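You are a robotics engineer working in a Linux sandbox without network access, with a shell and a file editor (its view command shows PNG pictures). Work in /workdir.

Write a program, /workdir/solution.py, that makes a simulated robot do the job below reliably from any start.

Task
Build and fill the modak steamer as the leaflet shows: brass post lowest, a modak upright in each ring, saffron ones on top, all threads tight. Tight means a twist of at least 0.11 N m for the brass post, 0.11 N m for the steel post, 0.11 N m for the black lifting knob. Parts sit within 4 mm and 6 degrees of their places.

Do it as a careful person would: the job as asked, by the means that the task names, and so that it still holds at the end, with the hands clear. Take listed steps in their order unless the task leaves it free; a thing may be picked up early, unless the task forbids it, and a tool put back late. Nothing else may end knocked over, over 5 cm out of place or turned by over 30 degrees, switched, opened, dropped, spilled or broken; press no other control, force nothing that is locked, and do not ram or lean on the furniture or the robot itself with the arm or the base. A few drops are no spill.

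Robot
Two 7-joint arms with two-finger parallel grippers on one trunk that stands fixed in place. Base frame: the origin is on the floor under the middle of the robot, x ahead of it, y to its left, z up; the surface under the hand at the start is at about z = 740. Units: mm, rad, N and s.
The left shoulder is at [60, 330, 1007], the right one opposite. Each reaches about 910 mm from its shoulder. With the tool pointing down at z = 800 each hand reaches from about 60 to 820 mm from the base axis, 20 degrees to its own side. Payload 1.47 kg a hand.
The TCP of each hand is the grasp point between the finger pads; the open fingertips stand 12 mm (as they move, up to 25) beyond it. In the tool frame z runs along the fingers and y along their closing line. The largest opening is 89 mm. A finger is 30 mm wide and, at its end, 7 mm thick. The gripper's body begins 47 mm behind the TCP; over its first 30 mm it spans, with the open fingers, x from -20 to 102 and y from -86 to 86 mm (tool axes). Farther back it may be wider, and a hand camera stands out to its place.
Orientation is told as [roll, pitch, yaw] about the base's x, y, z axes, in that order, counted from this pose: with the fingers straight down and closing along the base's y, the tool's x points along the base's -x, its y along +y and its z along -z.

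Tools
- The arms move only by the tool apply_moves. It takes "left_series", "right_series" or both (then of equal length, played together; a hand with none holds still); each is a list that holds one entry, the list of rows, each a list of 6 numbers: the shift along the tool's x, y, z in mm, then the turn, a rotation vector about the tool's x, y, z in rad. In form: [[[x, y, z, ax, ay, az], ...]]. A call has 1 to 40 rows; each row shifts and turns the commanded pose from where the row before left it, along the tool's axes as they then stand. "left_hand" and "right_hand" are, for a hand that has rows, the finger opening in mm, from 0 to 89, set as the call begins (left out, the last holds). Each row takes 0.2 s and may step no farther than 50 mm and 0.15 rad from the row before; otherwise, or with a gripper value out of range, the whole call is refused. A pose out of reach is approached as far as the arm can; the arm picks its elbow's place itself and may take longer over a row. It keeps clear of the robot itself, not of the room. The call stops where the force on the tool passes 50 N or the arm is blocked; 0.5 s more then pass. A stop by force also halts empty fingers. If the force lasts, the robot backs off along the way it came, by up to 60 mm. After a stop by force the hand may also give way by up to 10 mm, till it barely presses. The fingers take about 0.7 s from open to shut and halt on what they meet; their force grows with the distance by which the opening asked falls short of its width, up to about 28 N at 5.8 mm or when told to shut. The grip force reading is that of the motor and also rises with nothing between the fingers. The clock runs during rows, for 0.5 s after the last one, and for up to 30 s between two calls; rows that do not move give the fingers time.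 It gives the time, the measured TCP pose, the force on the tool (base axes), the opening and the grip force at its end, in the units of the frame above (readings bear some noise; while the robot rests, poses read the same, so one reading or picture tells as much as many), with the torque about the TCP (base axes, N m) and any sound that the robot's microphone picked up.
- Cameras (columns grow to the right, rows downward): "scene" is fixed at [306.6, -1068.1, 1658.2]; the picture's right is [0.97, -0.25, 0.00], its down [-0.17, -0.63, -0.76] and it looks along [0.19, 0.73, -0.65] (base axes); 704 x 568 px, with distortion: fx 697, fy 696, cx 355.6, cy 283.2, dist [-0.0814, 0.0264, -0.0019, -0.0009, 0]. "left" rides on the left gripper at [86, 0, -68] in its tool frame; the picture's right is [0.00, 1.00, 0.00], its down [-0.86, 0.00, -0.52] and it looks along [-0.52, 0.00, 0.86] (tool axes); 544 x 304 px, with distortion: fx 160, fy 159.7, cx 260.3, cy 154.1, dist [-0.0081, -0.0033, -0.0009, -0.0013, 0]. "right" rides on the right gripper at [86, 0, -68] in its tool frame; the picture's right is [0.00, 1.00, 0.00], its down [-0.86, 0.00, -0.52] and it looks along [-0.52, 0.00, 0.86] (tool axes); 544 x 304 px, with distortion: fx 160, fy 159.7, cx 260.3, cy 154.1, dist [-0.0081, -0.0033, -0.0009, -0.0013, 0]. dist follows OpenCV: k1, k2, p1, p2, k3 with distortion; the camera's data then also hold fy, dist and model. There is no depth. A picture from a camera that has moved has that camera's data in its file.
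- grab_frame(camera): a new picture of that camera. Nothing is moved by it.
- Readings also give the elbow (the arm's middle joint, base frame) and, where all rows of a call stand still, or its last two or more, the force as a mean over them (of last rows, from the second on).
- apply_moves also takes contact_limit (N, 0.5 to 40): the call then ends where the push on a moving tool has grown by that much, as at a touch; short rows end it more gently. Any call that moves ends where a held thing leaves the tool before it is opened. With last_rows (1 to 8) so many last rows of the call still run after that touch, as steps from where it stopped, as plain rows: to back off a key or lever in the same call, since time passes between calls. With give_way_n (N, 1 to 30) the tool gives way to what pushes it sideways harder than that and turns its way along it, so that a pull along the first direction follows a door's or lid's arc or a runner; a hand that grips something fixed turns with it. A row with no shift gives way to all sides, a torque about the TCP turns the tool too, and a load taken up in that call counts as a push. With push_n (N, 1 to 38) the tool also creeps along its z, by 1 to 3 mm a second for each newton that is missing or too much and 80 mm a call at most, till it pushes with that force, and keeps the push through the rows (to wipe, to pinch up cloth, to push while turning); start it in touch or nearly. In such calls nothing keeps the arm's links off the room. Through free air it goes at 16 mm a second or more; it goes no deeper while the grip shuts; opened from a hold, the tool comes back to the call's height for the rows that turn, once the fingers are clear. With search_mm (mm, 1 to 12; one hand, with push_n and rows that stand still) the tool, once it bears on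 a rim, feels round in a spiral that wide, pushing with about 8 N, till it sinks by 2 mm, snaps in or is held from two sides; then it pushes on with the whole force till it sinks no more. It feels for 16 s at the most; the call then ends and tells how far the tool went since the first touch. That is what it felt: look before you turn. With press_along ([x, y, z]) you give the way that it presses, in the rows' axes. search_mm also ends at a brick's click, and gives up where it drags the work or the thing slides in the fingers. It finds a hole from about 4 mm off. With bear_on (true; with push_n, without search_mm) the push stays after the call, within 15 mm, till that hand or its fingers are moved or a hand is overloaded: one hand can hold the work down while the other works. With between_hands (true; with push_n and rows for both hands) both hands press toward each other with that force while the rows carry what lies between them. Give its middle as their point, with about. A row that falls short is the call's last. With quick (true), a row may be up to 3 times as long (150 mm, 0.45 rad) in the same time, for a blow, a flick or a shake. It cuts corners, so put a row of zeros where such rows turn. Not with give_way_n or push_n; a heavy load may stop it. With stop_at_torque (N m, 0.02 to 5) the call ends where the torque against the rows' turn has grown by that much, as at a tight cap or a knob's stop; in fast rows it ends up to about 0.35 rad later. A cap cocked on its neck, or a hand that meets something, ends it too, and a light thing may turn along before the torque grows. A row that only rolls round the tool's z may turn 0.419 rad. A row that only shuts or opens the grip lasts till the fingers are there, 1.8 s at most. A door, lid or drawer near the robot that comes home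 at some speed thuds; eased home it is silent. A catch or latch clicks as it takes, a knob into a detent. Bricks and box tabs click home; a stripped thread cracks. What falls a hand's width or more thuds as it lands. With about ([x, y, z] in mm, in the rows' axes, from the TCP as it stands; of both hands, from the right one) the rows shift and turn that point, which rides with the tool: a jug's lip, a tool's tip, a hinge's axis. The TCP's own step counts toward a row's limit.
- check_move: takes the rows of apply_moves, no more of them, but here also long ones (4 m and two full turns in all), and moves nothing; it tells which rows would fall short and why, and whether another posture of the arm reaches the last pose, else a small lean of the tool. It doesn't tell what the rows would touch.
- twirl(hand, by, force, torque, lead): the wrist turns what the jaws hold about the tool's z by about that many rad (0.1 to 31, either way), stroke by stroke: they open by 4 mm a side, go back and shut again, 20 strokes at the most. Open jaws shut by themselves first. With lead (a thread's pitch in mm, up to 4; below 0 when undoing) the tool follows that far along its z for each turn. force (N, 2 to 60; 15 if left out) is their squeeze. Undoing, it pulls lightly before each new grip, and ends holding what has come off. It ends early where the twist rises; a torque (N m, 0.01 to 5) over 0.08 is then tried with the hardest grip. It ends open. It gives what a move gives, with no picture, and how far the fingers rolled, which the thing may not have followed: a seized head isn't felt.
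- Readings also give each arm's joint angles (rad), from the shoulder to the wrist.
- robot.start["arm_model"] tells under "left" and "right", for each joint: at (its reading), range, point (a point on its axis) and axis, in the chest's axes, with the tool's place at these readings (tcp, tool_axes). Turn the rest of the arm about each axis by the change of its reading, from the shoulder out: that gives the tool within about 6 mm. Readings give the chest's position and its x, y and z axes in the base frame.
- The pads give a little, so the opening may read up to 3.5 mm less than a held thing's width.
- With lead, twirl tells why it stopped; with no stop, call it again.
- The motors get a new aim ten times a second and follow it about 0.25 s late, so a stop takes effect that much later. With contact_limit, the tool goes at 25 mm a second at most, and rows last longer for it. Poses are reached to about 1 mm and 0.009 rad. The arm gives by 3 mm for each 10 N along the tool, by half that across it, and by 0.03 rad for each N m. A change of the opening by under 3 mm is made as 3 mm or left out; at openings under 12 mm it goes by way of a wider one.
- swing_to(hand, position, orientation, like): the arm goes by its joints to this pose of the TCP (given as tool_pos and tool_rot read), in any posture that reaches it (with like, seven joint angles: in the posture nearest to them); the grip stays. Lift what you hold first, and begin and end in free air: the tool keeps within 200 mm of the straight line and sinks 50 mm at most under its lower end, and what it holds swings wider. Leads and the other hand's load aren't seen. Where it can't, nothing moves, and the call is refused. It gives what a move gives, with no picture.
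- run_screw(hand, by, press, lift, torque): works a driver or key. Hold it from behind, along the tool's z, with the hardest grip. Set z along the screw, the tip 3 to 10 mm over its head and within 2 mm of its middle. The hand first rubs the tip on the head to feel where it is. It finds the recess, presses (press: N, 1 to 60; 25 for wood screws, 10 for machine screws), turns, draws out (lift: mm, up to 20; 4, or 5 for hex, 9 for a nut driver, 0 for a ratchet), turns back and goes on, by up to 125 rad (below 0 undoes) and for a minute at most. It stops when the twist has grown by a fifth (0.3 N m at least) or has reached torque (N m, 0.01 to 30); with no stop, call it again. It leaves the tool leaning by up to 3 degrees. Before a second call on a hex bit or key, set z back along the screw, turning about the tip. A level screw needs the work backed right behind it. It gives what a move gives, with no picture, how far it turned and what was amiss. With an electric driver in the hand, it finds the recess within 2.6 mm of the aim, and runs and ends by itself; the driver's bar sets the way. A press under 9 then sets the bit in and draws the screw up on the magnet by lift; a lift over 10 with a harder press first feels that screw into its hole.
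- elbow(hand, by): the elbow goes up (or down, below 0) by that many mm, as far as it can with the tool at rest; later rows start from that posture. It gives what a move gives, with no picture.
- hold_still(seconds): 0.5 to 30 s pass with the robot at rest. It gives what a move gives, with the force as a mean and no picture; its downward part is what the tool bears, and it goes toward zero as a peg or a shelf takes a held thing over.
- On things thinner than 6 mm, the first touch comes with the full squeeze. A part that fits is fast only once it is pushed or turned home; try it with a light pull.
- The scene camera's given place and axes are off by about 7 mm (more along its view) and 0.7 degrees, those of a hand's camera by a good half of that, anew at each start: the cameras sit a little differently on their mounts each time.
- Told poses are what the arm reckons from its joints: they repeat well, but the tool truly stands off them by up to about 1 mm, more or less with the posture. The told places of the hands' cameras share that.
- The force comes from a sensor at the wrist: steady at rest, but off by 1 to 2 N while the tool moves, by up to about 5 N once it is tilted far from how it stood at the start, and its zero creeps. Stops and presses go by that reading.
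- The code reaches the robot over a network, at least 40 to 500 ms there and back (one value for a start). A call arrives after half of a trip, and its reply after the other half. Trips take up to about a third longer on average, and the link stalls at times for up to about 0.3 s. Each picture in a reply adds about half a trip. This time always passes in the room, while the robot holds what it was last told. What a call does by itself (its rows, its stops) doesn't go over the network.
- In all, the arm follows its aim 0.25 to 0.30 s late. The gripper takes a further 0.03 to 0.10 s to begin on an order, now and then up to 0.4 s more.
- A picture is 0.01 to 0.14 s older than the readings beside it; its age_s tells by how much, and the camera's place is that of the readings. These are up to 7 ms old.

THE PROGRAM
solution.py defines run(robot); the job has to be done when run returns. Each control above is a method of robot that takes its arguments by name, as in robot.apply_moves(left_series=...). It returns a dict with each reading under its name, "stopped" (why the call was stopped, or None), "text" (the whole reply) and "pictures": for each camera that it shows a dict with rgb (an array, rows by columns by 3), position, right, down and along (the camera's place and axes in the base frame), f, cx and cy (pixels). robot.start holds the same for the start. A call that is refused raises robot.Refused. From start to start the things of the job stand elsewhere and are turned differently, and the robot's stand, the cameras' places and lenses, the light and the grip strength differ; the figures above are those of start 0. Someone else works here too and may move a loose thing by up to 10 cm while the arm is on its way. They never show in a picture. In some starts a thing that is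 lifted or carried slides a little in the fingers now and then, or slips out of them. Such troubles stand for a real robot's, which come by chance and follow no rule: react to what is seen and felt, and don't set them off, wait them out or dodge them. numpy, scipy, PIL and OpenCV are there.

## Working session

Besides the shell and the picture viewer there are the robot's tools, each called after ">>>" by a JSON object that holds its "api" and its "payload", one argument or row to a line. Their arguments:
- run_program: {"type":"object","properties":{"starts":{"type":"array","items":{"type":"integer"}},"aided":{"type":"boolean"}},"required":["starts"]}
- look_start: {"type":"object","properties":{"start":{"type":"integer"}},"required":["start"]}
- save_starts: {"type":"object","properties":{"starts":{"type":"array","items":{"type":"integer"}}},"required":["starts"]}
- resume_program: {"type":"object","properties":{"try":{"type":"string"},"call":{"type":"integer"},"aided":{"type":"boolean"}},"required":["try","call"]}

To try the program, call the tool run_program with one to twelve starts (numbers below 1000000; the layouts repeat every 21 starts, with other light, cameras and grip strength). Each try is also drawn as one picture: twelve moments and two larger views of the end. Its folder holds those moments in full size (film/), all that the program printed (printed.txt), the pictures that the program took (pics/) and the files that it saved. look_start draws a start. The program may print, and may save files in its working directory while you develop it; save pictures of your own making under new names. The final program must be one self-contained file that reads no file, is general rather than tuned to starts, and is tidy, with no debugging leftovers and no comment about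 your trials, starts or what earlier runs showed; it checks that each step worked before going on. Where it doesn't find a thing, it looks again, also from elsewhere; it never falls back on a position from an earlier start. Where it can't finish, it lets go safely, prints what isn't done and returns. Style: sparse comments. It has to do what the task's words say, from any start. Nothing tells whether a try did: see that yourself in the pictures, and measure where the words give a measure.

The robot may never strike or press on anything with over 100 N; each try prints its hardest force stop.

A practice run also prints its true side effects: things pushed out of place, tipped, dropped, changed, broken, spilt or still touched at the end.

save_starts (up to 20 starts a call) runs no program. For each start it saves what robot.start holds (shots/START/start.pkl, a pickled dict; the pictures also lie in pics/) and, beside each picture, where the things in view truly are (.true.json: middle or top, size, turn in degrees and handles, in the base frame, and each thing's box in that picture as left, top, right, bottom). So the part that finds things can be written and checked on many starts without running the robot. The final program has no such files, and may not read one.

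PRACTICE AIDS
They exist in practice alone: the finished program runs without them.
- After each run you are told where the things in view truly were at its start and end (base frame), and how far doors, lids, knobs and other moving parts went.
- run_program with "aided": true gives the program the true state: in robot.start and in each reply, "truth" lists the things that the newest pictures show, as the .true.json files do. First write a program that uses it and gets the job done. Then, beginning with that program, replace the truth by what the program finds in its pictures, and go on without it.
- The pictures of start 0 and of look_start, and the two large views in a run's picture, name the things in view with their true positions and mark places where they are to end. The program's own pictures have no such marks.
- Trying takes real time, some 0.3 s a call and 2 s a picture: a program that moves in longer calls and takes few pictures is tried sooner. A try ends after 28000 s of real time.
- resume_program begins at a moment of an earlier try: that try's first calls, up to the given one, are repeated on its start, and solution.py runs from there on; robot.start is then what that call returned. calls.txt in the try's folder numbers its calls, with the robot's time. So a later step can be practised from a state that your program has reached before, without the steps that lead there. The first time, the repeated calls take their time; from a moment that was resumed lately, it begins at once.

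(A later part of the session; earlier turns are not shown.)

```bash
cd /workdir; ./build.sh dev/log.py; cat src/a_geometry.py src/b_vision.py src/b_world.py
```

```text
"""Builds and fills the modak steamer. Lengths are in mm, headings and tilts in degrees."""
import itertools
import math
from collections import Counter
from contextlib import suppress
from dataclasses import dataclass, replace
from functools import cache, cached_property, partial

import cv2
import numpy as np
from scipy import ndimage
from scipy.optimize import least_squares, minimize
from scipy.spatial.transform import Rotation

TABLE = 740.0
UP = np.array([0.0, 0.0, 1.0])
DOWN = np.diag([-1.0, 1.0, -1.0])
CAMERA = np.array([86.0, 0.0, -68.0])


class Trouble(Exception):
    """A step did not work out."""


class Stuck(Trouble):
    """A step did not work out, and trying again would not help."""


# ---------------------------------------------------------------- geometry

def unit(v):
    return np.asarray(v, float) / np.linalg.norm(v)


def toward(degrees):
    return np.array([math.cos(math.radians(degrees)), math.sin(math.radians(degrees)), 0.0])


def heading_of(v):
    return math.degrees(math.atan2(v[1], v[0]))


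def wrapped(degrees, period=360.0):
    return (degrees + period / 2) % period - period / 2


def apart(a, b):
    return math.hypot(a[0] - b[0], a[1] - b[1])


def at_height(p, z):
    return np.array([p[0], p[1], z], float)


def turn(vector):
    return cv2.Rodrigues(np.asarray(vector, float))[0]


def turn_vector(R):
    return cv2.Rodrigues(np.ascontiguousarray(R))[0].ravel()


def about(axis, degrees):
    return turn(np.asarray(axis, float) * math.radians(degrees))


def attitude(yaw, pitch=0.0, roll=0.0):
    """Tool axes; the camera is on the side opposite to yaw, and pitch swings the fingers to that side."""
    return about(UP, yaw) @ about([0, 1, 0], pitch) @ about([1, 0, 0], roll) @ DOWN


def pose(p, R=np.eye(3)):
    T = np.eye(4)
    T[:3, :3], T[:3, 3] = R, p
    return T


def shifted(T, by):
    return pose(T[:3, 3] + by, T[:3, :3])


def placed(T, points):
    return np.asarray(points, float) @ T[:3, :3].T + T[:3, 3]


def swung(T, pivot, R):
    """A pose turned about a point."""
    return pose(pivot + R @ (T[:3, 3] - pivot), R @ T[:3, :3])


def spins(T, step=10):
    return [T @ pose([0, 0, 0], about(UP, a)) for a in range(0, 360, step)]


def swing_between(a, b):
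    """The rotation vector that takes one direction to another by the short way."""
    normal = np.cross(a, b)
    size = np.linalg.norm(normal)
    return normal / max(size, 1e-9) * math.atan2(size, a @ b)


def between(A, B, step=40.0, winding=0):
    """Poses from A to B: the tool's z swings the short way while the tool spins about it."""
    swing = swing_between(A[:3, 2], B[:3, 2])
    rest = (turn(swing) @ A[:3, :3]).T @ B[:3, :3]
    spin = math.atan2(rest[1, 0], rest[0, 0]) + 2 * math.pi * winding
    shift = B[:3, 3] - A[:3, 3]
    n = max(1, math.ceil(max(np.linalg.norm(shift) / step, (np.linalg.norm(swing) + abs(spin)) / 0.145)))
    return [pose(A[:3, 3] + f * shift, turn(f * swing) @ A[:3, :3] @ turn(f * spin * UP))
            for f in np.arange(1, n + 1) / n]


# ---------------------------------------------------------------- pictures

class Picture:
    """A hand camera's picture; its geometry follows the arm's latest estimate of the camera's mount."""

    def __init__(self, data, arm):
        self.rgb, self.arm, self.tool, self.load = data["rgb"], arm, arm.tool, arm.load
        self.opening = float(arm.read("grip_width"))
        self.told = pose(data["position"], np.array([data["right"], data["down"], data["along"]]).T)
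        self.focus, self.centre = np.array([data["f"], data["fy"]]), np.array([data["cx"], data["cy"]])
        self.dist = np.array(data["dist"], float)

    @property
    def frame(self):
        return self.told @ self.arm.mount

    def project(self, points, frame=None):
        frame = self.frame if frame is None else frame
        q = (np.asarray(points, float) - frame[:3, 3]) @ frame[:3, :3]
        x, y = (q[..., i] / np.maximum(q[..., 2], 0.3 * np.linalg.norm(q, axis=-1)) for i in (0, 1))
        k1, k2, p1, p2, k3 = self.dist
        r2 = x * x + y * y
        s = 1 + r2 * (k1 + r2 * (k2 + r2 * k3))
        return np.stack([x * s + 2 * p1 * x * y + p2 * (r2 + 2 * x * x),
                         y * s + 2 * p2 * x * y + p1 * (r2 + 2 * y * y)], -1) * self.focus + self.centre

    def on_plane(self, pixels, plane):
        """Where the pixels' rays meet the xy plane of a pose, in that pose's axes."""
        flat = cv2.undistortPoints(((pixels - self.centre) / self.focus).reshape(-1, 1, 2), np.eye(3), self.dist)
        frame = np.linalg.inv(plane) @ self.frame
        rays = np.c_[flat.reshape(-1, 2), np.ones(len(flat))] @ frame[:3, :3].T
        return (frame[:3, 3] - rays * frame[2, 3] / rays[:, 2:])[:, :2]

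    def sample(self, image, points):
        return cv2.remap(image, self.project(points).astype(np.float32), None, cv2.INTER_LINEAR)

    def outline(self, parts, grow=0):
        mask = np.zeros(self.rgb.shape[:2], np.uint8)
        for points in parts:
            cv2.fillConvexPoly(mask, cv2.convexHull(np.rint(self.project(points)).astype(np.int32)), 1)
        return cv2.dilate(mask, np.ones((2 * grow + 1, 2 * grow + 1))) > 0

    @cached_property
    def unblocked(self):
        """The pixels that the gripper and its load leave free."""
        fingers = finger_points(self.opening)
        parts = [fingers[side * fingers[:, 1] > 0] for side in (-1, 1)] + ([] if self.load is None else [self.load])
        mask = self.outline([placed(self.tool, points) for points in parts], 10)
        mask[245:] = True
        return ~mask

    @cached_property
    def grey(self):
        return np.log(self.rgb.astype(np.float32).mean(axis=2) + 10)

    @cached_property
    def tint(self):
        """How green-blue each pixel is."""
        r, g, b = cv2.split(cv2.GaussianBlur(self.rgb.astype(np.float32), (0, 0), 0.6))
        return (0.75 * g + 0.25 * b - r) / (g + r + 12)

    @cached_property
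    def cover(self):
        """From 0 on the green-blue table, even in shadow or glare, to 1 on anything else."""
        tint, g = self.tint, cv2.GaussianBlur(self.rgb[..., 1].astype(np.float32), (0, 0), 0.6)
        usual = np.median(tint[tint > 0.1]) if (tint > 0.1).any() else 0.2
        local = cv2.morphologyEx(cv2.GaussianBlur(tint, (0, 0), 2), cv2.MORPH_CLOSE, np.ones((45, 45)))
        local = np.clip(cv2.GaussianBlur(local, (0, 0), 5), 0.45 * usual, usual)
        black = (0.27 - g / np.median(g[tint >= min(usual, tint.max())])) / 0.12
        return np.clip(np.maximum((0.75 - tint / local) / 0.6, black), 0, 1).astype(np.float32)


CELL = 2.0
GRID = np.stack(np.meshgrid(np.arange(150, 1150, CELL), np.arange(-850, 950, CELL), indexing="ij"), -1)


def cell_of(points):
    return np.clip(np.rint((np.asarray(points)[..., :2] - GRID[0, 0]) / CELL), 0,
                   np.array(GRID.shape[:2]) - 1).astype(int)


def disc(radius):
    size = 2 * round(radius / CELL) + 1
    return cv2.getStructuringElement(cv2.MORPH_ELLIPSE, (size, size))


class Chart:
    """The table from above, each place taken from the picture that sees it most steeply."""

    def __init__(self, pictures, hidden=()):
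        points = np.dstack([GRID, np.full(GRID.shape[:2], TABLE + 12)])
        slope = np.full(GRID.shape[:2], 1.0)
        layers = np.zeros((*GRID.shape[:2], 4), np.float32)
        for picture in pictures:
            eye = picture.frame[:3, 3]
            reach = eye[2] - TABLE - 12
            (i0, j0), (i1, j1) = cell_of(eye - reach), cell_of(eye + reach)
            part = np.s_[i0:i1 + 1, j0:j1 + 1]
            free = (picture.unblocked & ~picture.outline(hidden, 3)).astype(np.float32)
            steep = np.linalg.norm(GRID[part] - eye[:2], axis=2) / reach
            better = (picture.sample(free, points[part]) > 0.99) & (steep < slope[part])
            slope[part][better] = steep[better]
            layers[part][better] = picture.sample(np.dstack([picture.rgb, picture.cover]), points[part])[better]
        self.seen, self.rgb, self.cover = slope < 1.0, layers[..., :3], layers[..., 3]


class Ground:
    """Heights over the table, widened by 2, 5, 10 and 50 mm."""

    def __init__(self, heights):
        self.heights = heights
        self.maps = {by: cv2.dilate(heights, disc(by)) for by in (2, 5, 10)}
        self.maps[50] = cv2.dilate(self.maps[10], np.ones((33, 33)))

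    def above(self, points, widened):
        i, j = cell_of(points).T
        return (points[:, 2] - self.maps[widened][i, j]).min() - TABLE


# ---------------------------------------------------------------- parts

# Each solid is a list of convex pieces, each a list of (radius, height) turned about the z axis.
POST = [[(11, 0), (11, 60)], [(2.5, 60), (2.5, 72)]]
KNOB = [[(11, 0), (11, 15)], [(9, 15), (9, 43)], [(9, 43), (15, 48), (15, 63), (11, 67)]]
MODAK = [[(15.5, 0), (18, 5), (18.8, 12), (17.2, 19), (13, 26), (6.5, 34)], [(6.5, 34), (2.5, 41), (2.3, 43)]]
PLATE = [[(76, 0), (78, 15)]]
BASE = [[(80, 0), (83, 24)], [(15, 0), (15, 32)], [(2.5, 32), (2.5, 46)]]
SOLIDS = {"brass post": POST, "steel post": POST, "knob": KNOB, "white modak": MODAK, "saffron modak": MODAK,
          "plate": PLATE, "base": BASE}
RODS = ("brass post", "steel post", "knob")
ORDER = [kind for rod, colour in zip(RODS, ("white", "white", "saffron")) for kind in ["plate", rod] + 4 * [f"{colour} modak"]]
FLOOR = 1.6
BOSS = TABLE + 32
STOREY = 60 + FLOOR
RINGS = np.array([50 * toward(a) for a in range(0, 360, 90)])
HOLES = np.array([r * toward(a) for a in range(45, 360, 90) for r in (28, 42, 56, 68)]
                 + [ring + 11 * toward(a) for ring in RINGS for a in range(0, 360, 60)]) + FLOOR * UP


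def surface(solid, T, around=32):
    circle = np.array([toward(a) for a in np.arange(around) * 360 / around])
    return [placed(T, np.vstack([r * circle + z * UP for r, z in piece])) for piece in solid]


@dataclass(eq=False)
class Thing:
    """A loose thing. On its side, its top points to heading and is raised by prop; else lean is a turn off the vertical."""
    kind: str
    at: np.ndarray
    heading: float = 0.0
    lying: bool = False
    level: float = TABLE
    prop: float = 0.0
    lean: tuple = (0.0, 0.0, 0.0)

    @property
    def solid(self):
        return SOLIDS.get(self.kind, MODAK)

    @property
    def radius(self):
        return 38 if self.lying and self.kind in RODS else max(r for piece in self.solid for r, _ in piece) + 2

    @property
    def frame(self):
        """The pose of the middle of its foot, with z along its axis."""
        if not self.lying:
            return pose(at_height(self.at, self.level), turn(self.lean) @ about(UP, self.heading))
        lift = abs(self.prop) / 2
        rise, middle, height = ((0, 36, 11 + lift) if self.solid is POST else (5, 34, 14 + lift) if self.solid is KNOB
                                else (-31, 13, 19.5))
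        R = about(UP, self.heading) @ about([0, 1, 0], 90 - rise - self.prop)
        return pose(at_height(self.at, self.level + height) - middle * R[:, 2], R)

    @property
    def frames(self):
        """The poses in which it may be put down here."""
        return [self.frame] if self.lying else spins(self.frame, 30)

    @property
    def parts(self):
        return surface(self.solid, self.frame)

    def put_down(self, at, heading):
        """The same thing elsewhere on the table, standing or lying as it does."""
        return Thing(self.kind, at, heading, self.lying, prop=self.prop * (self.solid is MODAK))


def hull_cells(points):
    return cv2.convexHull(cell_of(points)[:, ::-1].astype(np.int32).copy())


def raise_to(heights, points):
    patch = np.zeros(heights.shape, np.uint8)
    cv2.fillConvexPoly(patch, hull_cells(points), 1)
    np.maximum(heights, np.float32(points[:, 2].max() - TABLE), out=heights, where=patch > 0)


# ---------------------------------------------------------------- finding things

LEVEL = (0, 1, 5)  # how a level plate is free to move: along x and y, and about z


def things_in(chart):
    """The things that a chart shows whole, and the cells of all else that is not bare table."""
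    gaps, _ = ndimage.label(chart.seen & (chart.cover < 0.5))
    sizes = np.bincount(gaps.ravel(), minlength=2)
    sizes[0] = 0
    bare = gaps == sizes.argmax()
    mask = ndimage.binary_opening(chart.seen & ~bare, np.ones((2, 2)))
    light = np.median(chart.rgb[bare], axis=0) if bare.any() else np.ones(3)
    red, blue = chart.rgb[..., 0], chart.rgb[..., 2]
    yellow, black = red - blue > 0.35 * (red + blue) + 4, chart.rgb.max(axis=2) < 0.38 * light[1]
    depth = cv2.distanceTransform(mask.astype(np.uint8), cv2.DIST_L2, cv2.DIST_MASK_PRECISE) * CELL
    peaks = np.argwhere((depth > 17.2) & (depth == cv2.dilate(depth, disc(14))))
    things = []
    for i, j in sorted(peaks, key=lambda cell: -depth[tuple(cell)]):
        r = depth[i, j]
        if not mask[i, j] or 25 < r < 68 or r > 96:
            continue
        n = int(r / CELL) + 8
        part = np.s_[max(i - n, 0):i + n + 1, max(j - n, 0):j + n + 1]
        away = np.linalg.norm(GRID[part] - GRID[i, j], axis=2)
        inside, ring = away < r + 5, (away > r + 5) & (away < r + 10)
        if chart.seen[part][inside].mean() < (0.94 if r < 60 else 1) or mask[part][ring].mean() > 0.27:
            continue
        own = inside & mask[part]
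        if r > 60:
            kind = "base" if math.sqrt(own.sum() / math.pi) * CELL > 80.3 else "plate"
        elif black[part][away < r - 3].mean() < 0.3:
            kind = "saffron modak" if yellow[part][own].mean() > 0.4 else "white modak"
        else:
            continue
        things.append(Thing(kind, GRID[part][own].mean(axis=0)))
        mask[part][inside] = False
    bulk = cv2.dilate(cv2.morphologyEx(mask.astype(np.uint8), cv2.MORPH_OPEN, disc(26)), disc(2))
    blobs, _ = ndimage.label(mask & (bulk == 0), np.ones((3, 3)))
    border, beside = (cv2.dilate(cells.astype(np.uint8), np.ones((3, 3))) > 0 for cells in (~chart.seen, bulk))
    for label, part in enumerate(ndimage.find_objects(blobs), 1):
        own = blobs[part] == label
        points, cut = GRID[part][own], border[part][own].sum() * CELL
        area = len(points) * CELL ** 2
        spread, axes = np.linalg.eigh(np.cov(points.T, bias=True))
        width, length = np.sqrt(12 * spread.clip(0))
        if area > 4000 or (cut or beside[part][own].any()) and not (cut < 32 and 54 < length < 80 and 16 < width < 32):
            continue
        mask[part][own] = False
        if area < 220 or depth[part][own].max() < 5:
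            continue
        odd = area > 2600 or length > 95 or width < 15 or depth[part][own].max() < 7
        kind = ("other" if odd else "brass post" if yellow[part][own].mean() > 0.4
                else "knob" if black[part][own].sum() * CELL ** 2 > 260 else "steel post")
        things.append(Thing(kind, points.mean(axis=0), heading_of(axes[:, 1]), length > 45 and kind in RODS))
    return things, mask


def fit_outline(picture, thing, hidden):
    """The thing moved to where its outline agrees best with the picture, and the share that still disagrees."""
    pixels = picture.project(np.vstack(thing.parts))
    low = np.clip(pixels.min(axis=0) - 14, 0, np.array(picture.rgb.shape[1::-1]) - 2).astype(int)
    high = np.clip(pixels.max(axis=0) + 14, low + 2, picture.rgb.shape[1::-1]).astype(int)
    box = np.s_[low[1]:high[1], low[0]:high[0]]
    cover, free = picture.cover[box], (picture.unblocked & ~picture.outline(hidden, 3))[box]

    def varied(x):
        return replace(thing, at=thing.at + 2 * x[:2], heading=thing.heading + 4 * x[2:].sum())

    def drawn(x):
        fine = np.zeros(4 * np.array(cover.shape), np.uint8)
        for points in varied(x).parts:
            corners = np.rint(16 * (4 * (picture.project(points) - low) + 1.5)).astype(np.int32)
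            cv2.fillConvexPoly(fine, cv2.convexHull(corners), 255, shift=4)
        coarse = cv2.resize(fine, cover.shape[::-1], interpolation=cv2.INTER_AREA)
        return cv2.GaussianBlur(coarse.astype(np.float32) / 255, (0, 0), 0.8)

    x = np.zeros(3 if thing.lying else 2)
    for size in (1.0, 0.4):
        simplex = np.vstack([x, x + size * np.eye(len(x))])
        x = minimize(lambda x: ((drawn(x) - cover)[free] ** 2).sum(), x, method="Nelder-Mead",
                     options={"initial_simplex": simplex, "xatol": 0.02, "fatol": 0.05}).x
    shape = drawn(x)
    near = free & (cv2.dilate(shape, np.ones((11, 11))) > 0.5)
    shown = shape[free].sum()
    return varied(x), ((shape - cover)[near] ** 2).sum() / shown if shown > 0.5 * shape.sum() else 1.0


def sharpest(clarity, within):
    """The level offset at which a measure is greatest."""
    best = max(itertools.product(np.arange(-within, within + 1, 1.5), repeat=2), key=clarity)
    return max((np.add(best, step) for step in itertools.product(np.arange(-1, 1.1, 0.25), repeat=2)), key=clarity)


def find_rim(picture, at):
    """The middle of a base, from the step in colour at its rim; its shiny wall may pass for table in an outline."""
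    circle = np.array([toward(a) for a in range(0, 360, 2)])
    rims = at_height(at, TABLE + 24) + np.array([79.7 * circle, 82.7 * circle])
    free = cv2.erode(picture.unblocked.astype(np.float32), np.ones((3, 3)), borderValue=0)

    def step(offset):
        inside, outside = picture.sample(picture.tint, rims + [*offset, 0])
        return ((outside - inside).clip(-0.03, 0.1) * picture.sample(free, rims + [*offset, 0]).min(axis=0)).sum()

    return at + sharpest(step, 15)


def find_pleats(picture, foot, within):
    """How far an upright modak stands from the foot point, by its twelve pleats; None if it shows none."""
    heights, angles = np.linspace(16, 37, 12), np.arange(0, 360, 3)
    radii = np.interp(heights, (14, 21, 28, 36, 43), (18.8, 17.2, 13, 6.5, 2.5))
    circle = np.array([toward(a) for a in angles])
    skin = foot + radii[:, None, None] * circle + heights[:, None, None] * UP
    normals = circle - np.gradient(radii, heights)[:, None, None] * UP
    facing = normals @ unit(picture.frame[:3, 3] - foot - 25 * UP) / np.linalg.norm(normals, axis=2)
    weights, wave = np.clip(facing - 0.2, 0, 0.4), np.exp(12j * np.radians(angles))

    def smooth(values, size):
        return ndimage.uniform_filter1d(values, size, mode="wrap")

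    def clarity(offset):
        seen = picture.sample(picture.grey, skin + [*offset, 0])
        ripple = seen - smooth(seen, 10)
        ripple /= np.sqrt(smooth(ripple ** 2, 10) + 0.02 ** 2)
        return np.abs(smooth((weights * ripple).sum(axis=0) * wave, 30)).sum() / weights.sum()

    best = sharpest(clarity, within)
    return best if clarity(best) > 0.3 else None


def unevenness(picture, modak):
    """How far the brightness departs from an even slope over what should be a lying modak's flat underside."""
    spots = np.array([r * toward(a) for a in range(0, 360, 15) for r in (3, 6, 9, 12, 14)])
    seen, basis = picture.sample(picture.grey, placed(modak.frame, spots)[None])[0], spots + UP
    return (seen - basis @ np.linalg.lstsq(basis, seen, rcond=None)[0]).std()


def find_stray(pictures, kind, plate, others):
    """The pose on a plate in which a thing's outline follows the edges in the pictures best, and how well it does."""
    middle, level = plate[:2, 3], plate[2, 3] + FLOOR
    places = np.stack(np.mgrid[-100:101, -100:101], -1) + middle
    points = np.dstack([places, np.full(places.shape[:2], level + 13)])
    taken = np.linalg.norm(places - middle, axis=2) > (82 if kind in RODS else 66)
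    for part in others:
        centre = part.mean(axis=0)
        taken |= np.linalg.norm(places - centre[:2], axis=2) < max(apart(p, centre) for p in part) + 9

    def slope(image):
        along_x, along_y = np.gradient(cv2.GaussianBlur(image, (0, 0), 1.0))
        return along_x + 1j * along_y

    def matched(image, pattern):
        return cv2.filter2D(image, -1, pattern, borderType=cv2.BORDER_CONSTANT)

    views = []
    for picture in pictures:
        free = picture.sample((picture.unblocked & ~picture.outline(others, 2)).astype(np.float32), points)
        edges, spots = slope(picture.sample(picture.grey, points)), dark_spots(picture)
        holes = np.zeros(picture.grey.shape, np.float32)
        for pixel in picture.project(placed(plate, HOLES)):
            if np.linalg.norm(spots - pixel, axis=1).min(initial=9) < 1.3:
                cv2.circle(holes, np.rint(pixel).astype(int).tolist(), 2, 1.0, -1)
        views.append((picture.frame[:3, 3], free * edges ** 2 / (np.abs(edges) ** 2 + 0.025 ** 2),
                      picture.sample(holes, points)))

    def best_near(guess, within):
        score = 0.0
        for eye, edges, holes in views:
            shape = np.zeros((111, 111), np.float32)
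            for part in guess.parts:
                cast = (eye + (part - eye) * (level + 13 - eye[2]) / (part[:, 2:] - eye[2]))[:, :2] - guess.at + 55
                cv2.fillConvexPoly(shape, cv2.convexHull(np.rint(16 * cast[:, ::-1]).astype(np.int32)), 1.0, shift=4)
            rim = slope(shape)
            rim = rim ** 2 / (np.abs(rim) + 1e-6) / np.abs(rim).sum()
            score += (matched(edges.real, rim.real) + matched(edges.imag, rim.imag)
                      - 12 * matched(holes, shape) / shape.sum()) / len(views)
        score[taken | (np.linalg.norm(places - guess.at, axis=2) > within)] = -1
        cell = np.unravel_index(score.argmax(), score.shape)
        return replace(guess, at=places[cell]), score[cell]

    poses = [(True, heading, prop) for heading in range(0, 360, 15) for prop in ((0, 16, -16) if kind in RODS else (0, 28))]
    guesses = [Thing(kind, middle + 50 * toward(a)[:2], heading, lying, level, prop)
               for a in range(0, 360, 90) for lying, heading, prop in poses + [(False, 0, 0)] * (kind not in RODS)]
    leads = sorted((best_near(guess, 60) for guess in guesses), key=lambda c: -c[1])[:6]
    return max((best_near(replace(lead, heading=lead.heading + more), 6) for lead, _ in leads for more in (-6, 0, 6)),
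               key=lambda c: c[1])


def dark_spots(picture):
    grey = np.log(picture.rgb[..., 0].astype(np.float32) + 12)
    dip = cv2.GaussianBlur(grey, (0, 0), 2.4) - cv2.GaussianBlur(grey, (0, 0), 1.0)
    soft = cv2.GaussianBlur(grey, (0, 0), 1.3)
    xx, yy, xy = (cv2.Sobel(soft, -1, *order) for order in ((2, 0), (0, 2), (1, 1)))
    hollow = (xx + yy) / 2 - np.hypot((xx - yy) / 2, xy)
    v, u = np.nonzero(((hollow == ndimage.maximum_filter(hollow, 5)) & (hollow > 0.035))[2:-2, 2:-2])
    u, v = u + 2, v + 2

    def peak(before, after):
        return np.clip((after - before) / np.maximum(2 * (2 * dip[v, u] - after - before), 1e-6), -1, 1)

    return np.c_[u + peak(dip[v, u - 1], dip[v, u + 1]), v + peak(dip[v - 1, u], dip[v + 1, u])]


def nudged(T, x):
    """A pose shifted by x[:3] and turned by x[3:] hundredths of a radian, in its own axes."""
    return T @ pose(x[:3], turn(np.asarray(x[3:6]) / 100))


def find_plate(picture, guesses, yaws, within, free=range(6)):
    """A plate's pose from its holes, near one of the guessed poses, with the holes that were matched and their pixels."""
    spots, best = dark_spots(picture), (0, None)
    if len(spots) < 8:
        return None
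    bins = int(2 * within / 1.2) + 2
    for guess in guesses:
        flat = picture.on_plane(spots, shifted(guess, FLOOR * guess[:3, 2]))
        flat = flat[np.linalg.norm(flat, axis=1) < 70 + within]
        for yaw in yaws:
            votes = (flat[:, None] - (HOLES @ about(UP, yaw).T)[:, :2]).reshape(-1, 2)
            i, j = ((votes[np.abs(votes).max(axis=1) < within] + within) / 1.2).astype(int).T
            tally = np.bincount(i * bins + j, minlength=bins * bins).reshape(bins, bins)
            tally = tally[1:, 1:] + tally[:-1, 1:] + tally[1:, :-1] + tally[:-1, :-1]
            if tally.max() > best[0]:
                offset = (np.array(np.unravel_index(tally.argmax(), tally.shape)) + 1) * 1.2 - within
                best = tally.max(), guess @ pose([*offset, 0], about(UP, yaw))
    T, axes = best[1], np.eye(6)[list(free)]
    for tolerance in (3.0, 2.0, 1.2, 1.0) if best[0] >= 7 else ():
        gaps = np.linalg.norm(picture.project(placed(T, HOLES))[:, None] - spots, axis=2)
        hit = gaps.min(axis=1) < tolerance
        if hit.sum() < 9:
            break
        holes, pixels = HOLES[hit], spots[gaps.argmin(axis=1)[hit]]
        T = nudged(T, least_squares(lambda x: (picture.project(placed(nudged(T, x @ axes), holes)) - pixels).ravel(),
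                                    np.zeros(len(axes)), loss="soft_l1", f_scale=0.3).x @ axes)
    else:
        return (T, holes, pixels) if best[0] >= 7 else None
    return None


def askew(at, highest):
    """Poses that a plate may have taken on where it came down."""
    leans = [np.eye(3)] + [about(toward(a), tilt) for tilt, step in ((12, 45), (24, 30), (36, 30)) for a in range(0, 360, step)]
    return [pose(at_height(at, z), R) for z in np.arange(TABLE, highest, 12) for R in leans]


def solve_mount(sightings, plate):
    """The camera's offset from its told place, from views of one level plate; also the mean miss in pixels."""
    def misses(x):
        T = nudged(plate, [x[6], x[7], x[8], 0, 0, x[9]])
        return np.concatenate([(picture.project(placed(T, holes), nudged(picture.told, x)) - pixels).ravel()
                               for picture, holes, pixels in sightings] + [x[:3] / 20, x[3:6] / 2, 6 * x[8:9]])

    fit = least_squares(misses, np.zeros(10), loss="soft_l1", f_scale=0.5)
    return nudged(np.eye(4), fit.x), np.abs(fit.fun).mean()


def still_there(picture, thing):
    """Whether a plate's holes are in place, or something fills the outline; a shiny rod mirrors the table in much of it."""
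    if thing.solid is PLATE:
        found = find_plate(picture, [thing.frame], [0], 6, LEVEL)
        return bool(found) and len(found[1]) >= 12
    inside = picture.outline(thing.parts) & picture.unblocked
    return inside.sum() < 80 or picture.cover[inside].mean() > (0.27 if thing.kind in RODS else 0.72)
```

```bash
cd /workdir; cat src/b_xholds.py src/c_arm.py
```

```text
# ---------------------------------------------------------------- ways to hold things

@dataclass(eq=False)
class Hold:
    """The tool's pose in a thing's frame, the thing's width there, and the room the fingers leave when open."""
    thing: Thing
    grip: np.ndarray
    width: float
    room: float
    rough: bool = False

    @property
    def soft(self):
        return self.thing.solid is MODAK

    @property
    def opening(self):
        return min(89.0, self.width + self.room)

    @property
    def parting(self):
        return self.width + 7.5 if self.soft and not self.thing.lying else self.opening

    def release(self, F):
        """The pose in which to let the thing go so that it ends in the frame F: a fallen modak rights itself from a tilt."""
        if self.soft and self.thing.lying and F[2, 2] > 0.9:
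            return swung(F, placed(F, [16.5, 0, 0]), about(F[:3, 1], 31))
        return F

    @property
    def load(self):
        """Points all through the thing, in the tool's axes."""
        pieces = surface(self.thing.solid, np.linalg.inv(self.grip))
        return np.vstack([f * p + (1 - f) * p.mean(axis=0) for p in pieces for f in np.linspace(0, 1, 6)])


def pinch(point, low, yaw, pitch, width):
    """The tool pose whose pads are centred on a point while their lowest corner is at the height low."""
    t, h, tip = math.radians(abs(pitch)), point[2] - low, fingertip(width)
    middle = (min(h / max(math.tan(t), 1e-6), 30 / math.cos(t) - h * math.tan(t)) - h * math.tan(t)) / 2
    ahead = (15 * math.cos(t) - tip * math.sin(t) - middle) * np.sign(pitch)
    return pose(at_height(point, low + 15 * math.sin(t) + tip * math.cos(t)) - ahead * toward(yaw), attitude(yaw, pitch))


def holds(thing, most=50):
    """The ways to hold a thing with the tool tilted by no more than most, the best first."""
    F, heading, level = replace(thing, lean=(0, 0, 0)).frame, thing.heading, thing.level

    def hold(T, width, room, rough=False):
        return Hold(thing, np.linalg.inv(F) @ T, width, room, rough)

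    if thing.solid is PLATE:
        for pitch, roll, spoke, side in sorted(
                itertools.product((0, 9, -9, 18, -18, 27), (0, 7, 14), (45, 30, 60), (90, -90)),
                key=lambda c: abs(c[0]) + 1.3 * c[1] + abs(c[2] - 45) / 3):
            rim = placed(F, 76.7 * toward(spoke) + 12 * UP)
            T = pinch(rim, level + 6, heading + spoke + side, pitch, 3)
            yield hold(swung(T, rim, about(toward(heading + spoke + 90), roll)), 3.2, 17)
        return
    pitches = [p for p in (0, 8, 15, -8, 22, -15, 29, -22, 36, -29, 42, -36, 48, -42) if abs(p) <= most]
    if thing.solid is MODAK:
        belly, cramped = placed(F, 12 * UP), level > TABLE
        pitches, asides = (pitches[:4], (0, 5, -5, 10, -10)) if cramped else (pitches, (0,))
        if not thing.lying:
            for aside, pitch in itertools.product(asides, pitches):
                yield hold(shifted(pinch(belly, level + 4.8, heading, pitch, 38), aside * toward(heading)), 38, 10 if cramped else 15)
            return
        skin = np.array([point for piece in thing.parts for point in piece if point[2] > level + 9]) - belly
        for skew, roll, room, aside, pitch, side in itertools.product(
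                (0, 20, -20, 40, -40, 65, -65, 90), (0,) if cramped else (0, 14, -14), (17, 12) if cramped else (15,),
                asides, pitches, (0, 180)):
            R = attitude(heading + side + skew, pitch, roll)
            across = skin @ R[:, 1]
            middle = belly + (across.min() + across.max()) / 2 * R[:, 1] + aside * toward(heading + side + skew)
            yield hold(pose(middle - (fingertip(38) - (4.5 if cramped else 8)) * R[:, 2], R), np.ptp(across) + 0.4, room,
                       rough=cramped or skew != 0 or roll != 0)
        return
    width, length = (22, 72) if thing.solid is POST else (30, 67)
    if not thing.lying:
        z, low = (45, 28) if thing.solid is POST else (56, 40)
        for pitch in pitches:
            yield hold(pinch(F[:3, 3] + z * UP, level + low, heading, pitch, width), width, 15)
        return
    z = 37 if thing.solid is POST else 55
    for pitch, side in itertools.product(pitches, (0, 180)):
        yield hold(pinch(placed(F, z * UP), level + 2.5, heading + side, pitch, width), width, 17, level > TABLE)
    for pitch, side in itertools.product(pitches, (90, -90)):
        yield hold(pinch(placed(F, length / 2 * UP), level + 2.5, heading + side, pitch, length), length, 22, level > TABLE)
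    # Taken askew or near an end, a rod shifts as the fingers shut: good enough to lay it down somewhere better.
    spots = ((35, 22), (12, 22), (50, 22)) if thing.solid is POST else ((53, 30), (10, 22))
    for (z, width), skew, pitch, side in itertools.product(spots, (0, 15, -15, 30, -30), pitches, (0, 180)):
        T = pinch(placed(F, z * UP), level + 2.5, heading + side + skew, pitch, width)
        yield hold(T, width, 12 + 0.7 * abs(skew), rough=True)


def handy(thing):
    """The holds from which a thing can be put in its place, or stood up if it lies."""
    return [hold for hold in holds(thing, 50 if thing.lying else 16)
            if not hold.rough and (hold.release(np.eye(4)) @ hold.grip)[2, 2] < -0.65]

# ---------------------------------------------------------------- arms

ALL_ROUND = range(-135, 136, 45)


def fingertip(opening):
    return float(np.interp(opening, [20, 40, 56, 72, 89], [25, 24, 22.5, 19.5, 12]))


def block(xs, ys, zs):
    return np.array(list(itertools.product(xs, ys, zs)), float)


@cache
def finger_points(opening):
    tip, out = fingertip(opening), []
    for back, thick in ((0, 7.5), (6, 7.5), (12, 13), (20, 14), (28, 15), (36, 18), (44, 27), (54, 36), (64, 45)):
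        ys = opening / 2 + np.array([0.5, thick / 2, thick])
        out.append(block(np.linspace(-15, 15, 6), np.r_[ys, -ys].clip(-86, 86), [tip - back]))
    return np.vstack(out)


PALM = block(np.linspace(-20, 20, 5), np.linspace(-50, 50, 11), [-47])
HOUSING = np.vstack([
    block([-12, 12], [-86, -70, 70, 86], [-55, -75]),
    block([-28, 0, 28], np.linspace(-52, 52, 7), [-75, -100]),
    block([-38, 0, 38], np.linspace(-45, 45, 7), [-125, -150]),
    block([-58, -45], [-16, 0, 16], [-85, -108, -130]),
    block([45, 60], [-13, 0, 13], [-95]),
    *(block([x], [-13, 0, 13], [z]) for x, z in ((75, -73), (84, -67), (93, -62), (103, -77), (112, -92)))])


def hand_clear(T, ground, opening, load=None, wide=False):
    """Whether the hand and its load are above everything; wide asks for room to spare."""
    near, gap = (10, 8) if wide else (2, 1)
    return (ground.above(placed(T, finger_points(opening)), near) > gap
            and ground.above(placed(T, PALM), near) > gap
            and ground.above(placed(T, HOUSING), 10) > gap + 3
            and (load is None or ground.above(placed(T, load), near) > gap))


class Arm:
    def __init__(self, robot, side):
        self.robot, self.side, self.reading = robot, side, robot.start
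        model, chest = robot.start["arm_model"][side], np.array(robot.start["chest position"])
        self.zero, self.limits = np.array(model["at"]), np.array(model["range"])
        self.points = np.array(model["point"]) + chest
        self.axes = np.array([unit(a) for a in model["axis"]])
        self.rest = pose(np.array(model["tcp"]) + chest, Rotation.from_matrix(np.array(model["tool_axes"]).T).as_matrix())
        self.crosses = np.array([np.cross(np.eye(3), a) for a in self.axes])
        self.shoulder = self.points[0]
        self.mount, self.calibrated, self.parked = np.eye(4), False, False
        self.aim, self.opening = self.tool, 89.0
        self.hold = self.load = None

    def read(self, name):
        return np.array(self.reading[f"{self.side}_{name}"], float)

    @property
    def tool(self):
        return pose(self.read("tool_pos"), Rotation.from_euler("xyz", self.read("tool_rot")).as_matrix() @ DOWN)

    @property
    def joints(self):
        return self.read("joint angles")

    @property
    def holding(self):
        if self.hold is None:
            return False
        if self.hold.soft:
            return self.read("grasp_force") > 0.6
        return max(1.2, self.hold.width - 13) < self.read("grip_width") < self.hold.opening - 3

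    def take(self, hold):
        self.hold, self.load = hold, hold and hold.load

    def outward(self, p):
        return heading_of(np.asarray(p)[:2] - self.shoulder[:2])

    def forward(self, q):
        d = (q - self.zero)[:, None, None]
        links = np.tile(np.eye(4), (7, 1, 1))
        links[:, :3, :3] += np.sin(d) * self.crosses + (1 - np.cos(d)) * self.crosses @ self.crosses
        links[:, :3, 3] = self.points - np.einsum("nij,nj->ni", links[:, :3, :3], self.points)
        for i in range(1, 7):
            links[i] = links[i - 1] @ links[i]
        points = np.einsum("nij,nj->ni", links[:, :3, :3], self.points) + links[:, :3, 3]
        return links[6] @ self.rest, points, np.einsum("nij,nj->ni", links[:, :3, :3], self.axes)

    def follow(self, q, T, rounds=12):
        """The joints and their places once the arm has followed to a near pose, or None if it cannot."""
        for _ in range(rounds):
            now, points, axes = self.forward(q)
            error = np.r_[(T[:3, 3] - now[:3, 3]) / 300, turn_vector(T[:3, :3] @ now[:3, :3].T)]
            if np.abs(error).max() < 2e-3:
                return q, points
            J = np.vstack([np.cross(axes, now[:3, 3] - points).T / 300, axes.T])
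            step = J.T @ np.linalg.solve(J @ J.T + 1e-3 * np.eye(6), error)
            q = q + step / max(1.0, np.abs(step).max() / 0.4)
        return None

    def comfortable(self, q, points, slack=0.0):
        stretch, edge = np.linalg.norm(points[5] - self.shoulder), 0.1 + 3 * slack
        bent_wrist = q[5] > 0.2 + 2 * slack and abs(q[4]) < 1.8 - 4 * slack
        straight_wrist = stretch > 570 + 400 * slack and q[5] > 2 * slack - 0.1 and abs(q[4]) < 0.9 - 4 * slack
        return ((bent_wrist or straight_wrist) and stretch < 646 - 30 * slack
                and np.all(q > self.limits[:, 0] + edge) and np.all(q < self.limits[:, 1] - edge))

    def posture(self, T):
        """The joints for a pose with the elbow up, or None."""
        if np.linalg.norm(T[:3, 3] - 247 * T[:3, 2] - self.shoulder) > 740:
            return None
        q = np.array([math.radians(self.outward(T[:3, 3] - 247 * T[:3, 2])) * self.axes[0, 2], 0.4, 0, 1.6, 0, 1.2, 0])
        rest = self.forward(q)[0][:3, :3].T @ T[:3, :3]
        spin = math.atan2(rest[1, 0] - rest[0, 1], rest[0, 0] + rest[1, 1])
        q[6] = spin * np.sign(self.axes[6] @ self.rest[:3, 2])
        found = self.follow(q, T, 25)
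        if found is None:
            return None
        found[0][6] = wrapped(found[0][6], 2 * math.pi)
        return found if self.comfortable(*found, slack=0.05) else None

    def arm_clear(self, points, ground):
        return ground.above(np.vstack([np.linspace(points[3], points[5], 6), points[6]]), 50) > 50

    def stance(self, T, ground, opening, load=None, wide=False):
        """The joints and their places at a pose that is in reach and clear of everything, or None."""
        state = hand_clear(T, ground, opening, load, wide) and self.posture(T)
        return state if state and self.arm_clear(state[1], ground) else None

    def approaches(self, hold, frames, ground, bare, loaded):
        """For a thing in any of these frames: the tool's pose and the one above it to come down from, the easiest first."""
        found, load, opening = [], hold.load, hold.parting if loaded else hold.opening
        for F in frames:
            T = hold.release(F) @ hold.grip
            state = T[2, 2] < -0.64 and self.stance(T, bare, opening)
            if not state:
                continue
            fingers = placed(T, finger_points(opening))
            least = max(26.0, placed(T, load)[:, 2].max() - fingers[:, 2].min() + 11)
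            raised = (shifted(T, (least + more) * UP) for more in (0, 12, 25, 45, 80, 130))
            hover = next((H for H in raised if hand_clear(H, ground, opening, load if loaded else None, True)), None)
            if hover is not None and self.stance(hover, ground, opening):
                cost = (abs(state[0][6]) / 2 + max(0.0, np.linalg.norm(state[1][5] - self.shoulder) - 590) / 12
                        + 4 * (bare.above(fingers, 5) < 1) + 1.5 * (bare.above(fingers, 10) < 1)
                        + (hover[2, 3] - T[2, 3]) / 60)
                found.append((cost, T, hover))
        return [c[1:] for c in sorted(found, key=lambda c: c[0])]

    def trace(self, q, path, ground=None):
        """The joints at the end of a path, or None if the arm cannot go it."""
        for T in path:
            state = self.follow(q, T)
            if state is None or not self.comfortable(*state) or np.abs(state[0] - q).max() > 0.45:
                return None
            if ground and not (hand_clear(T, ground, self.opening, self.load, True) and self.arm_clear(state[1], ground)):
                return None
            q = state[0]
        return q

    def detours(self, goal):
        start = self.aim
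        yield []
        pulls = (0, 0), (50, 0), (130, 0), (110, 65), (110, -65)
        for rise, (pull, aside), neutral in sorted(itertools.product(range(0, 330, 40), pulls, (0, 1)),
                                                   key=lambda c: c[0] + 1.5 * c[1][0] + abs(c[1][1]) + 120 * c[2]):
            z = max(start[2, 3], goal[2, 3]) + rise
            if z > 1130:
                continue
            a, b = (pose(at_height(T[:3, 3], z) - pull * toward(self.outward(T[:3, 3]) + aside)
                         * (apart(T[:3, 3], self.shoulder) > 500), T[:3, :3]) for T in (start, goal))
            if not neutral:
                yield [a, b]
                continue
            out = self.outward(a[:3, 3] + b[:3, 3] - self.shoulder)
            for spin in (180, 100, 260):
                yield [a, pose(at_height(self.shoulder + 520 * toward(out), z), attitude(out + spin)), b]

    def route(self, goal, ground, then=()):
        """A clear path to the goal from which the poses in then can be reached, or None."""
        step = 45 if self.load is None else 30
        for stops in self.detours(goal):
            q, last, path = self.joints, self.aim, []
            for T in stops + [goal]:
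                if np.allclose(T, last, atol=0.01):
                    continue
                rising = not path and np.allclose(T[:2], last[:2], atol=0.01) and T[2, 3] > last[2, 3]
                for winding in (0,) if rising else (0, -1, 1):
                    leg = between(last, T, step, winding)
                    end = self.trace(q, leg, None if rising else ground)
                    if end is not None:
                        break
                else:
                    break
                q, last, path = end, T, path + leg + [T]
            else:
                if self.trace(q, [T for a, b in zip([goal, *then], then) for T in between(a, b)]) is not None:
                    return path + [goal]
        return None

    def travel(self, goal, ground, then=()):
        path = self.route(goal, ground, then)
        stopped = self.play(path) if path else None
        if stopped:
            raise Trouble(stopped)
        return path is not None

    def rise(self, by):
        """Goes straight up, as far as the reach allows."""
        path = [shifted(self.aim, z * UP) for z in np.arange(10, by + 1, 10)]
        while self.trace(self.joints, path) is None:
            path.pop()
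        if path:
            self.play(path)

    def park(self, ground):
        out = math.copysign(38, self.shoulder[1])
        home = pose(at_height(self.shoulder + 400 * toward(out), 1070), attitude(out + 180))
        if not self.travel(home, ground):
            self.rise(1000 - self.tool[2, 3])
        like = self.posture(home)[0]
        if np.abs(self.joints - like).max() > 0.1:
            self.call(self.robot.swing_to, hand=self.side, position=home[:3, 3].tolist(), like=like.tolist(),
                      orientation=Rotation.from_matrix(home[:3, :3] @ DOWN.T).as_euler("xyz").tolist())
            self.aim = self.tool
        self.parked = True

    def viewpoints(self, target, distance, ground, turns, beside):
        """Tool poses that see the target, from straight above or beside that, where reach and room allow."""
        out, found = self.outward(target), []
        for lean, spin, aside in itertools.product(range(0, 45, 8), turns, {beside, -beside}):
            tip = about(toward(out + 90), -lean)
            R = tip @ attitude(out + 180 + spin, 12.5)
            eye = target + distance * tip @ UP + aside * R[:, 1]
            T = pose(eye - R @ CAMERA, R)
            state = self.stance(T, ground, self.opening, self.load, wide=True)
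            if state:
                hidden = ground.above(np.linspace(target + 85 * unit(eye - target), eye, 12), 10) < 0 and distance < 320
                cost = lean / 3 + abs(state[0][6] - self.joints[6]) + 6 * max(0, 0.55 - state[0][5]) + 20 * hidden
                found.append((cost + (apart(T[:3, 3], self.aim[:3, 3]) / 60 if beside else 0), T))
        return [T for _, T in sorted(found, key=lambda c: c[0])]

    def look(self, target, distances, ground, turns=ALL_ROUND, beside=0):
        if self.hold is None and self.opening < 89:
            self.grip(89)
        for distance in distances:
            for T in self.viewpoints(target, distance, ground, turns, beside)[:3]:
                if self.travel(T, ground):
                    return self.picture()
        return None

    def call(self, control, **arguments):
        self.parked = False
        try:
            self.reading = control(**arguments)
        except self.robot.Refused as refusal:
            self.aim = self.tool
            raise Trouble(str(refusal)) from refusal

    def play(self, path, opening=None, **options):
        """Runs through the poses; gives why the arm stopped early, if it did."""
        rows = []
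        for T in path:
            step = np.linalg.inv(self.aim) @ T
            rows.append([float(v) for v in np.r_[step[:3, 3], turn_vector(step[:3, :3])]])
            self.aim = T
        if opening is not None:
            options[f"{self.side}_hand"] = self.opening = float(opening)
        for i in range(0, len(rows), 40):
            self.call(self.robot.apply_moves, **{f"{self.side}_series": [rows[i:i + 40]]}, **options)
            if self.reading["stopped"]:
                self.aim = self.tool
                return self.reading["stopped"]
        # The commanded pose cannot be read, so its estimate is drawn toward the readings, which scatter round it.
        miss = np.linalg.inv(self.aim) @ self.tool
        share = 1.0 if np.linalg.norm(miss[:3, 3]) > 4 else 0.3 if np.abs(rows).sum() > 2 else 0.0
        self.aim = self.aim @ pose(share * miss[:3, 3], turn(share * turn_vector(miss[:3, :3])))
        return None

    def move(self, T, step=30.0):
        stopped = self.play(between(self.aim, T, step))
        if stopped:
            raise Trouble(stopped)

    def lower(self, T, limit, step):
        """Goes down to a pose unless it touches something first; gives how far above the pose it ended."""
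        self.play(between(self.aim, T, step), contact_limit=limit)
        if self.hold and not self.holding:
            raise Trouble(f"the {self.hold.thing.kind} slipped out")
        return self.tool[2, 3] - T[2, 3]

    def grip(self, opening):
        self.play([self.aim] * 4, opening)
        return float(self.read("grip_width"))

    def squeeze(self, hold):
        """Shuts on a thing, on a soft one with only about 5 N; tells whether the thing is there."""
        if not hold.soft:
            width = self.grip(0)
            return max(1.2, hold.width - 3.5) < width < hold.width + (hold.room - 6 if hold.rough else 4)
        # Jaws that stop less than 2 mm short of their order hunt for it, and that dents a modak.
        asked = hold.width - 2.3
        for _ in range(3):
            self.grip(asked)
            self.play([self.aim] * 2)
            force = float(self.read("grasp_force"))
            if 2.3 < force < 8:
                return True
            self.grip(hold.opening)
            asked -= (5.5 - force) / 2.2
        return False

    def picture(self):
        return Picture(self.robot.grab_frame(camera=self.side)["pictures"][self.side], self)
```

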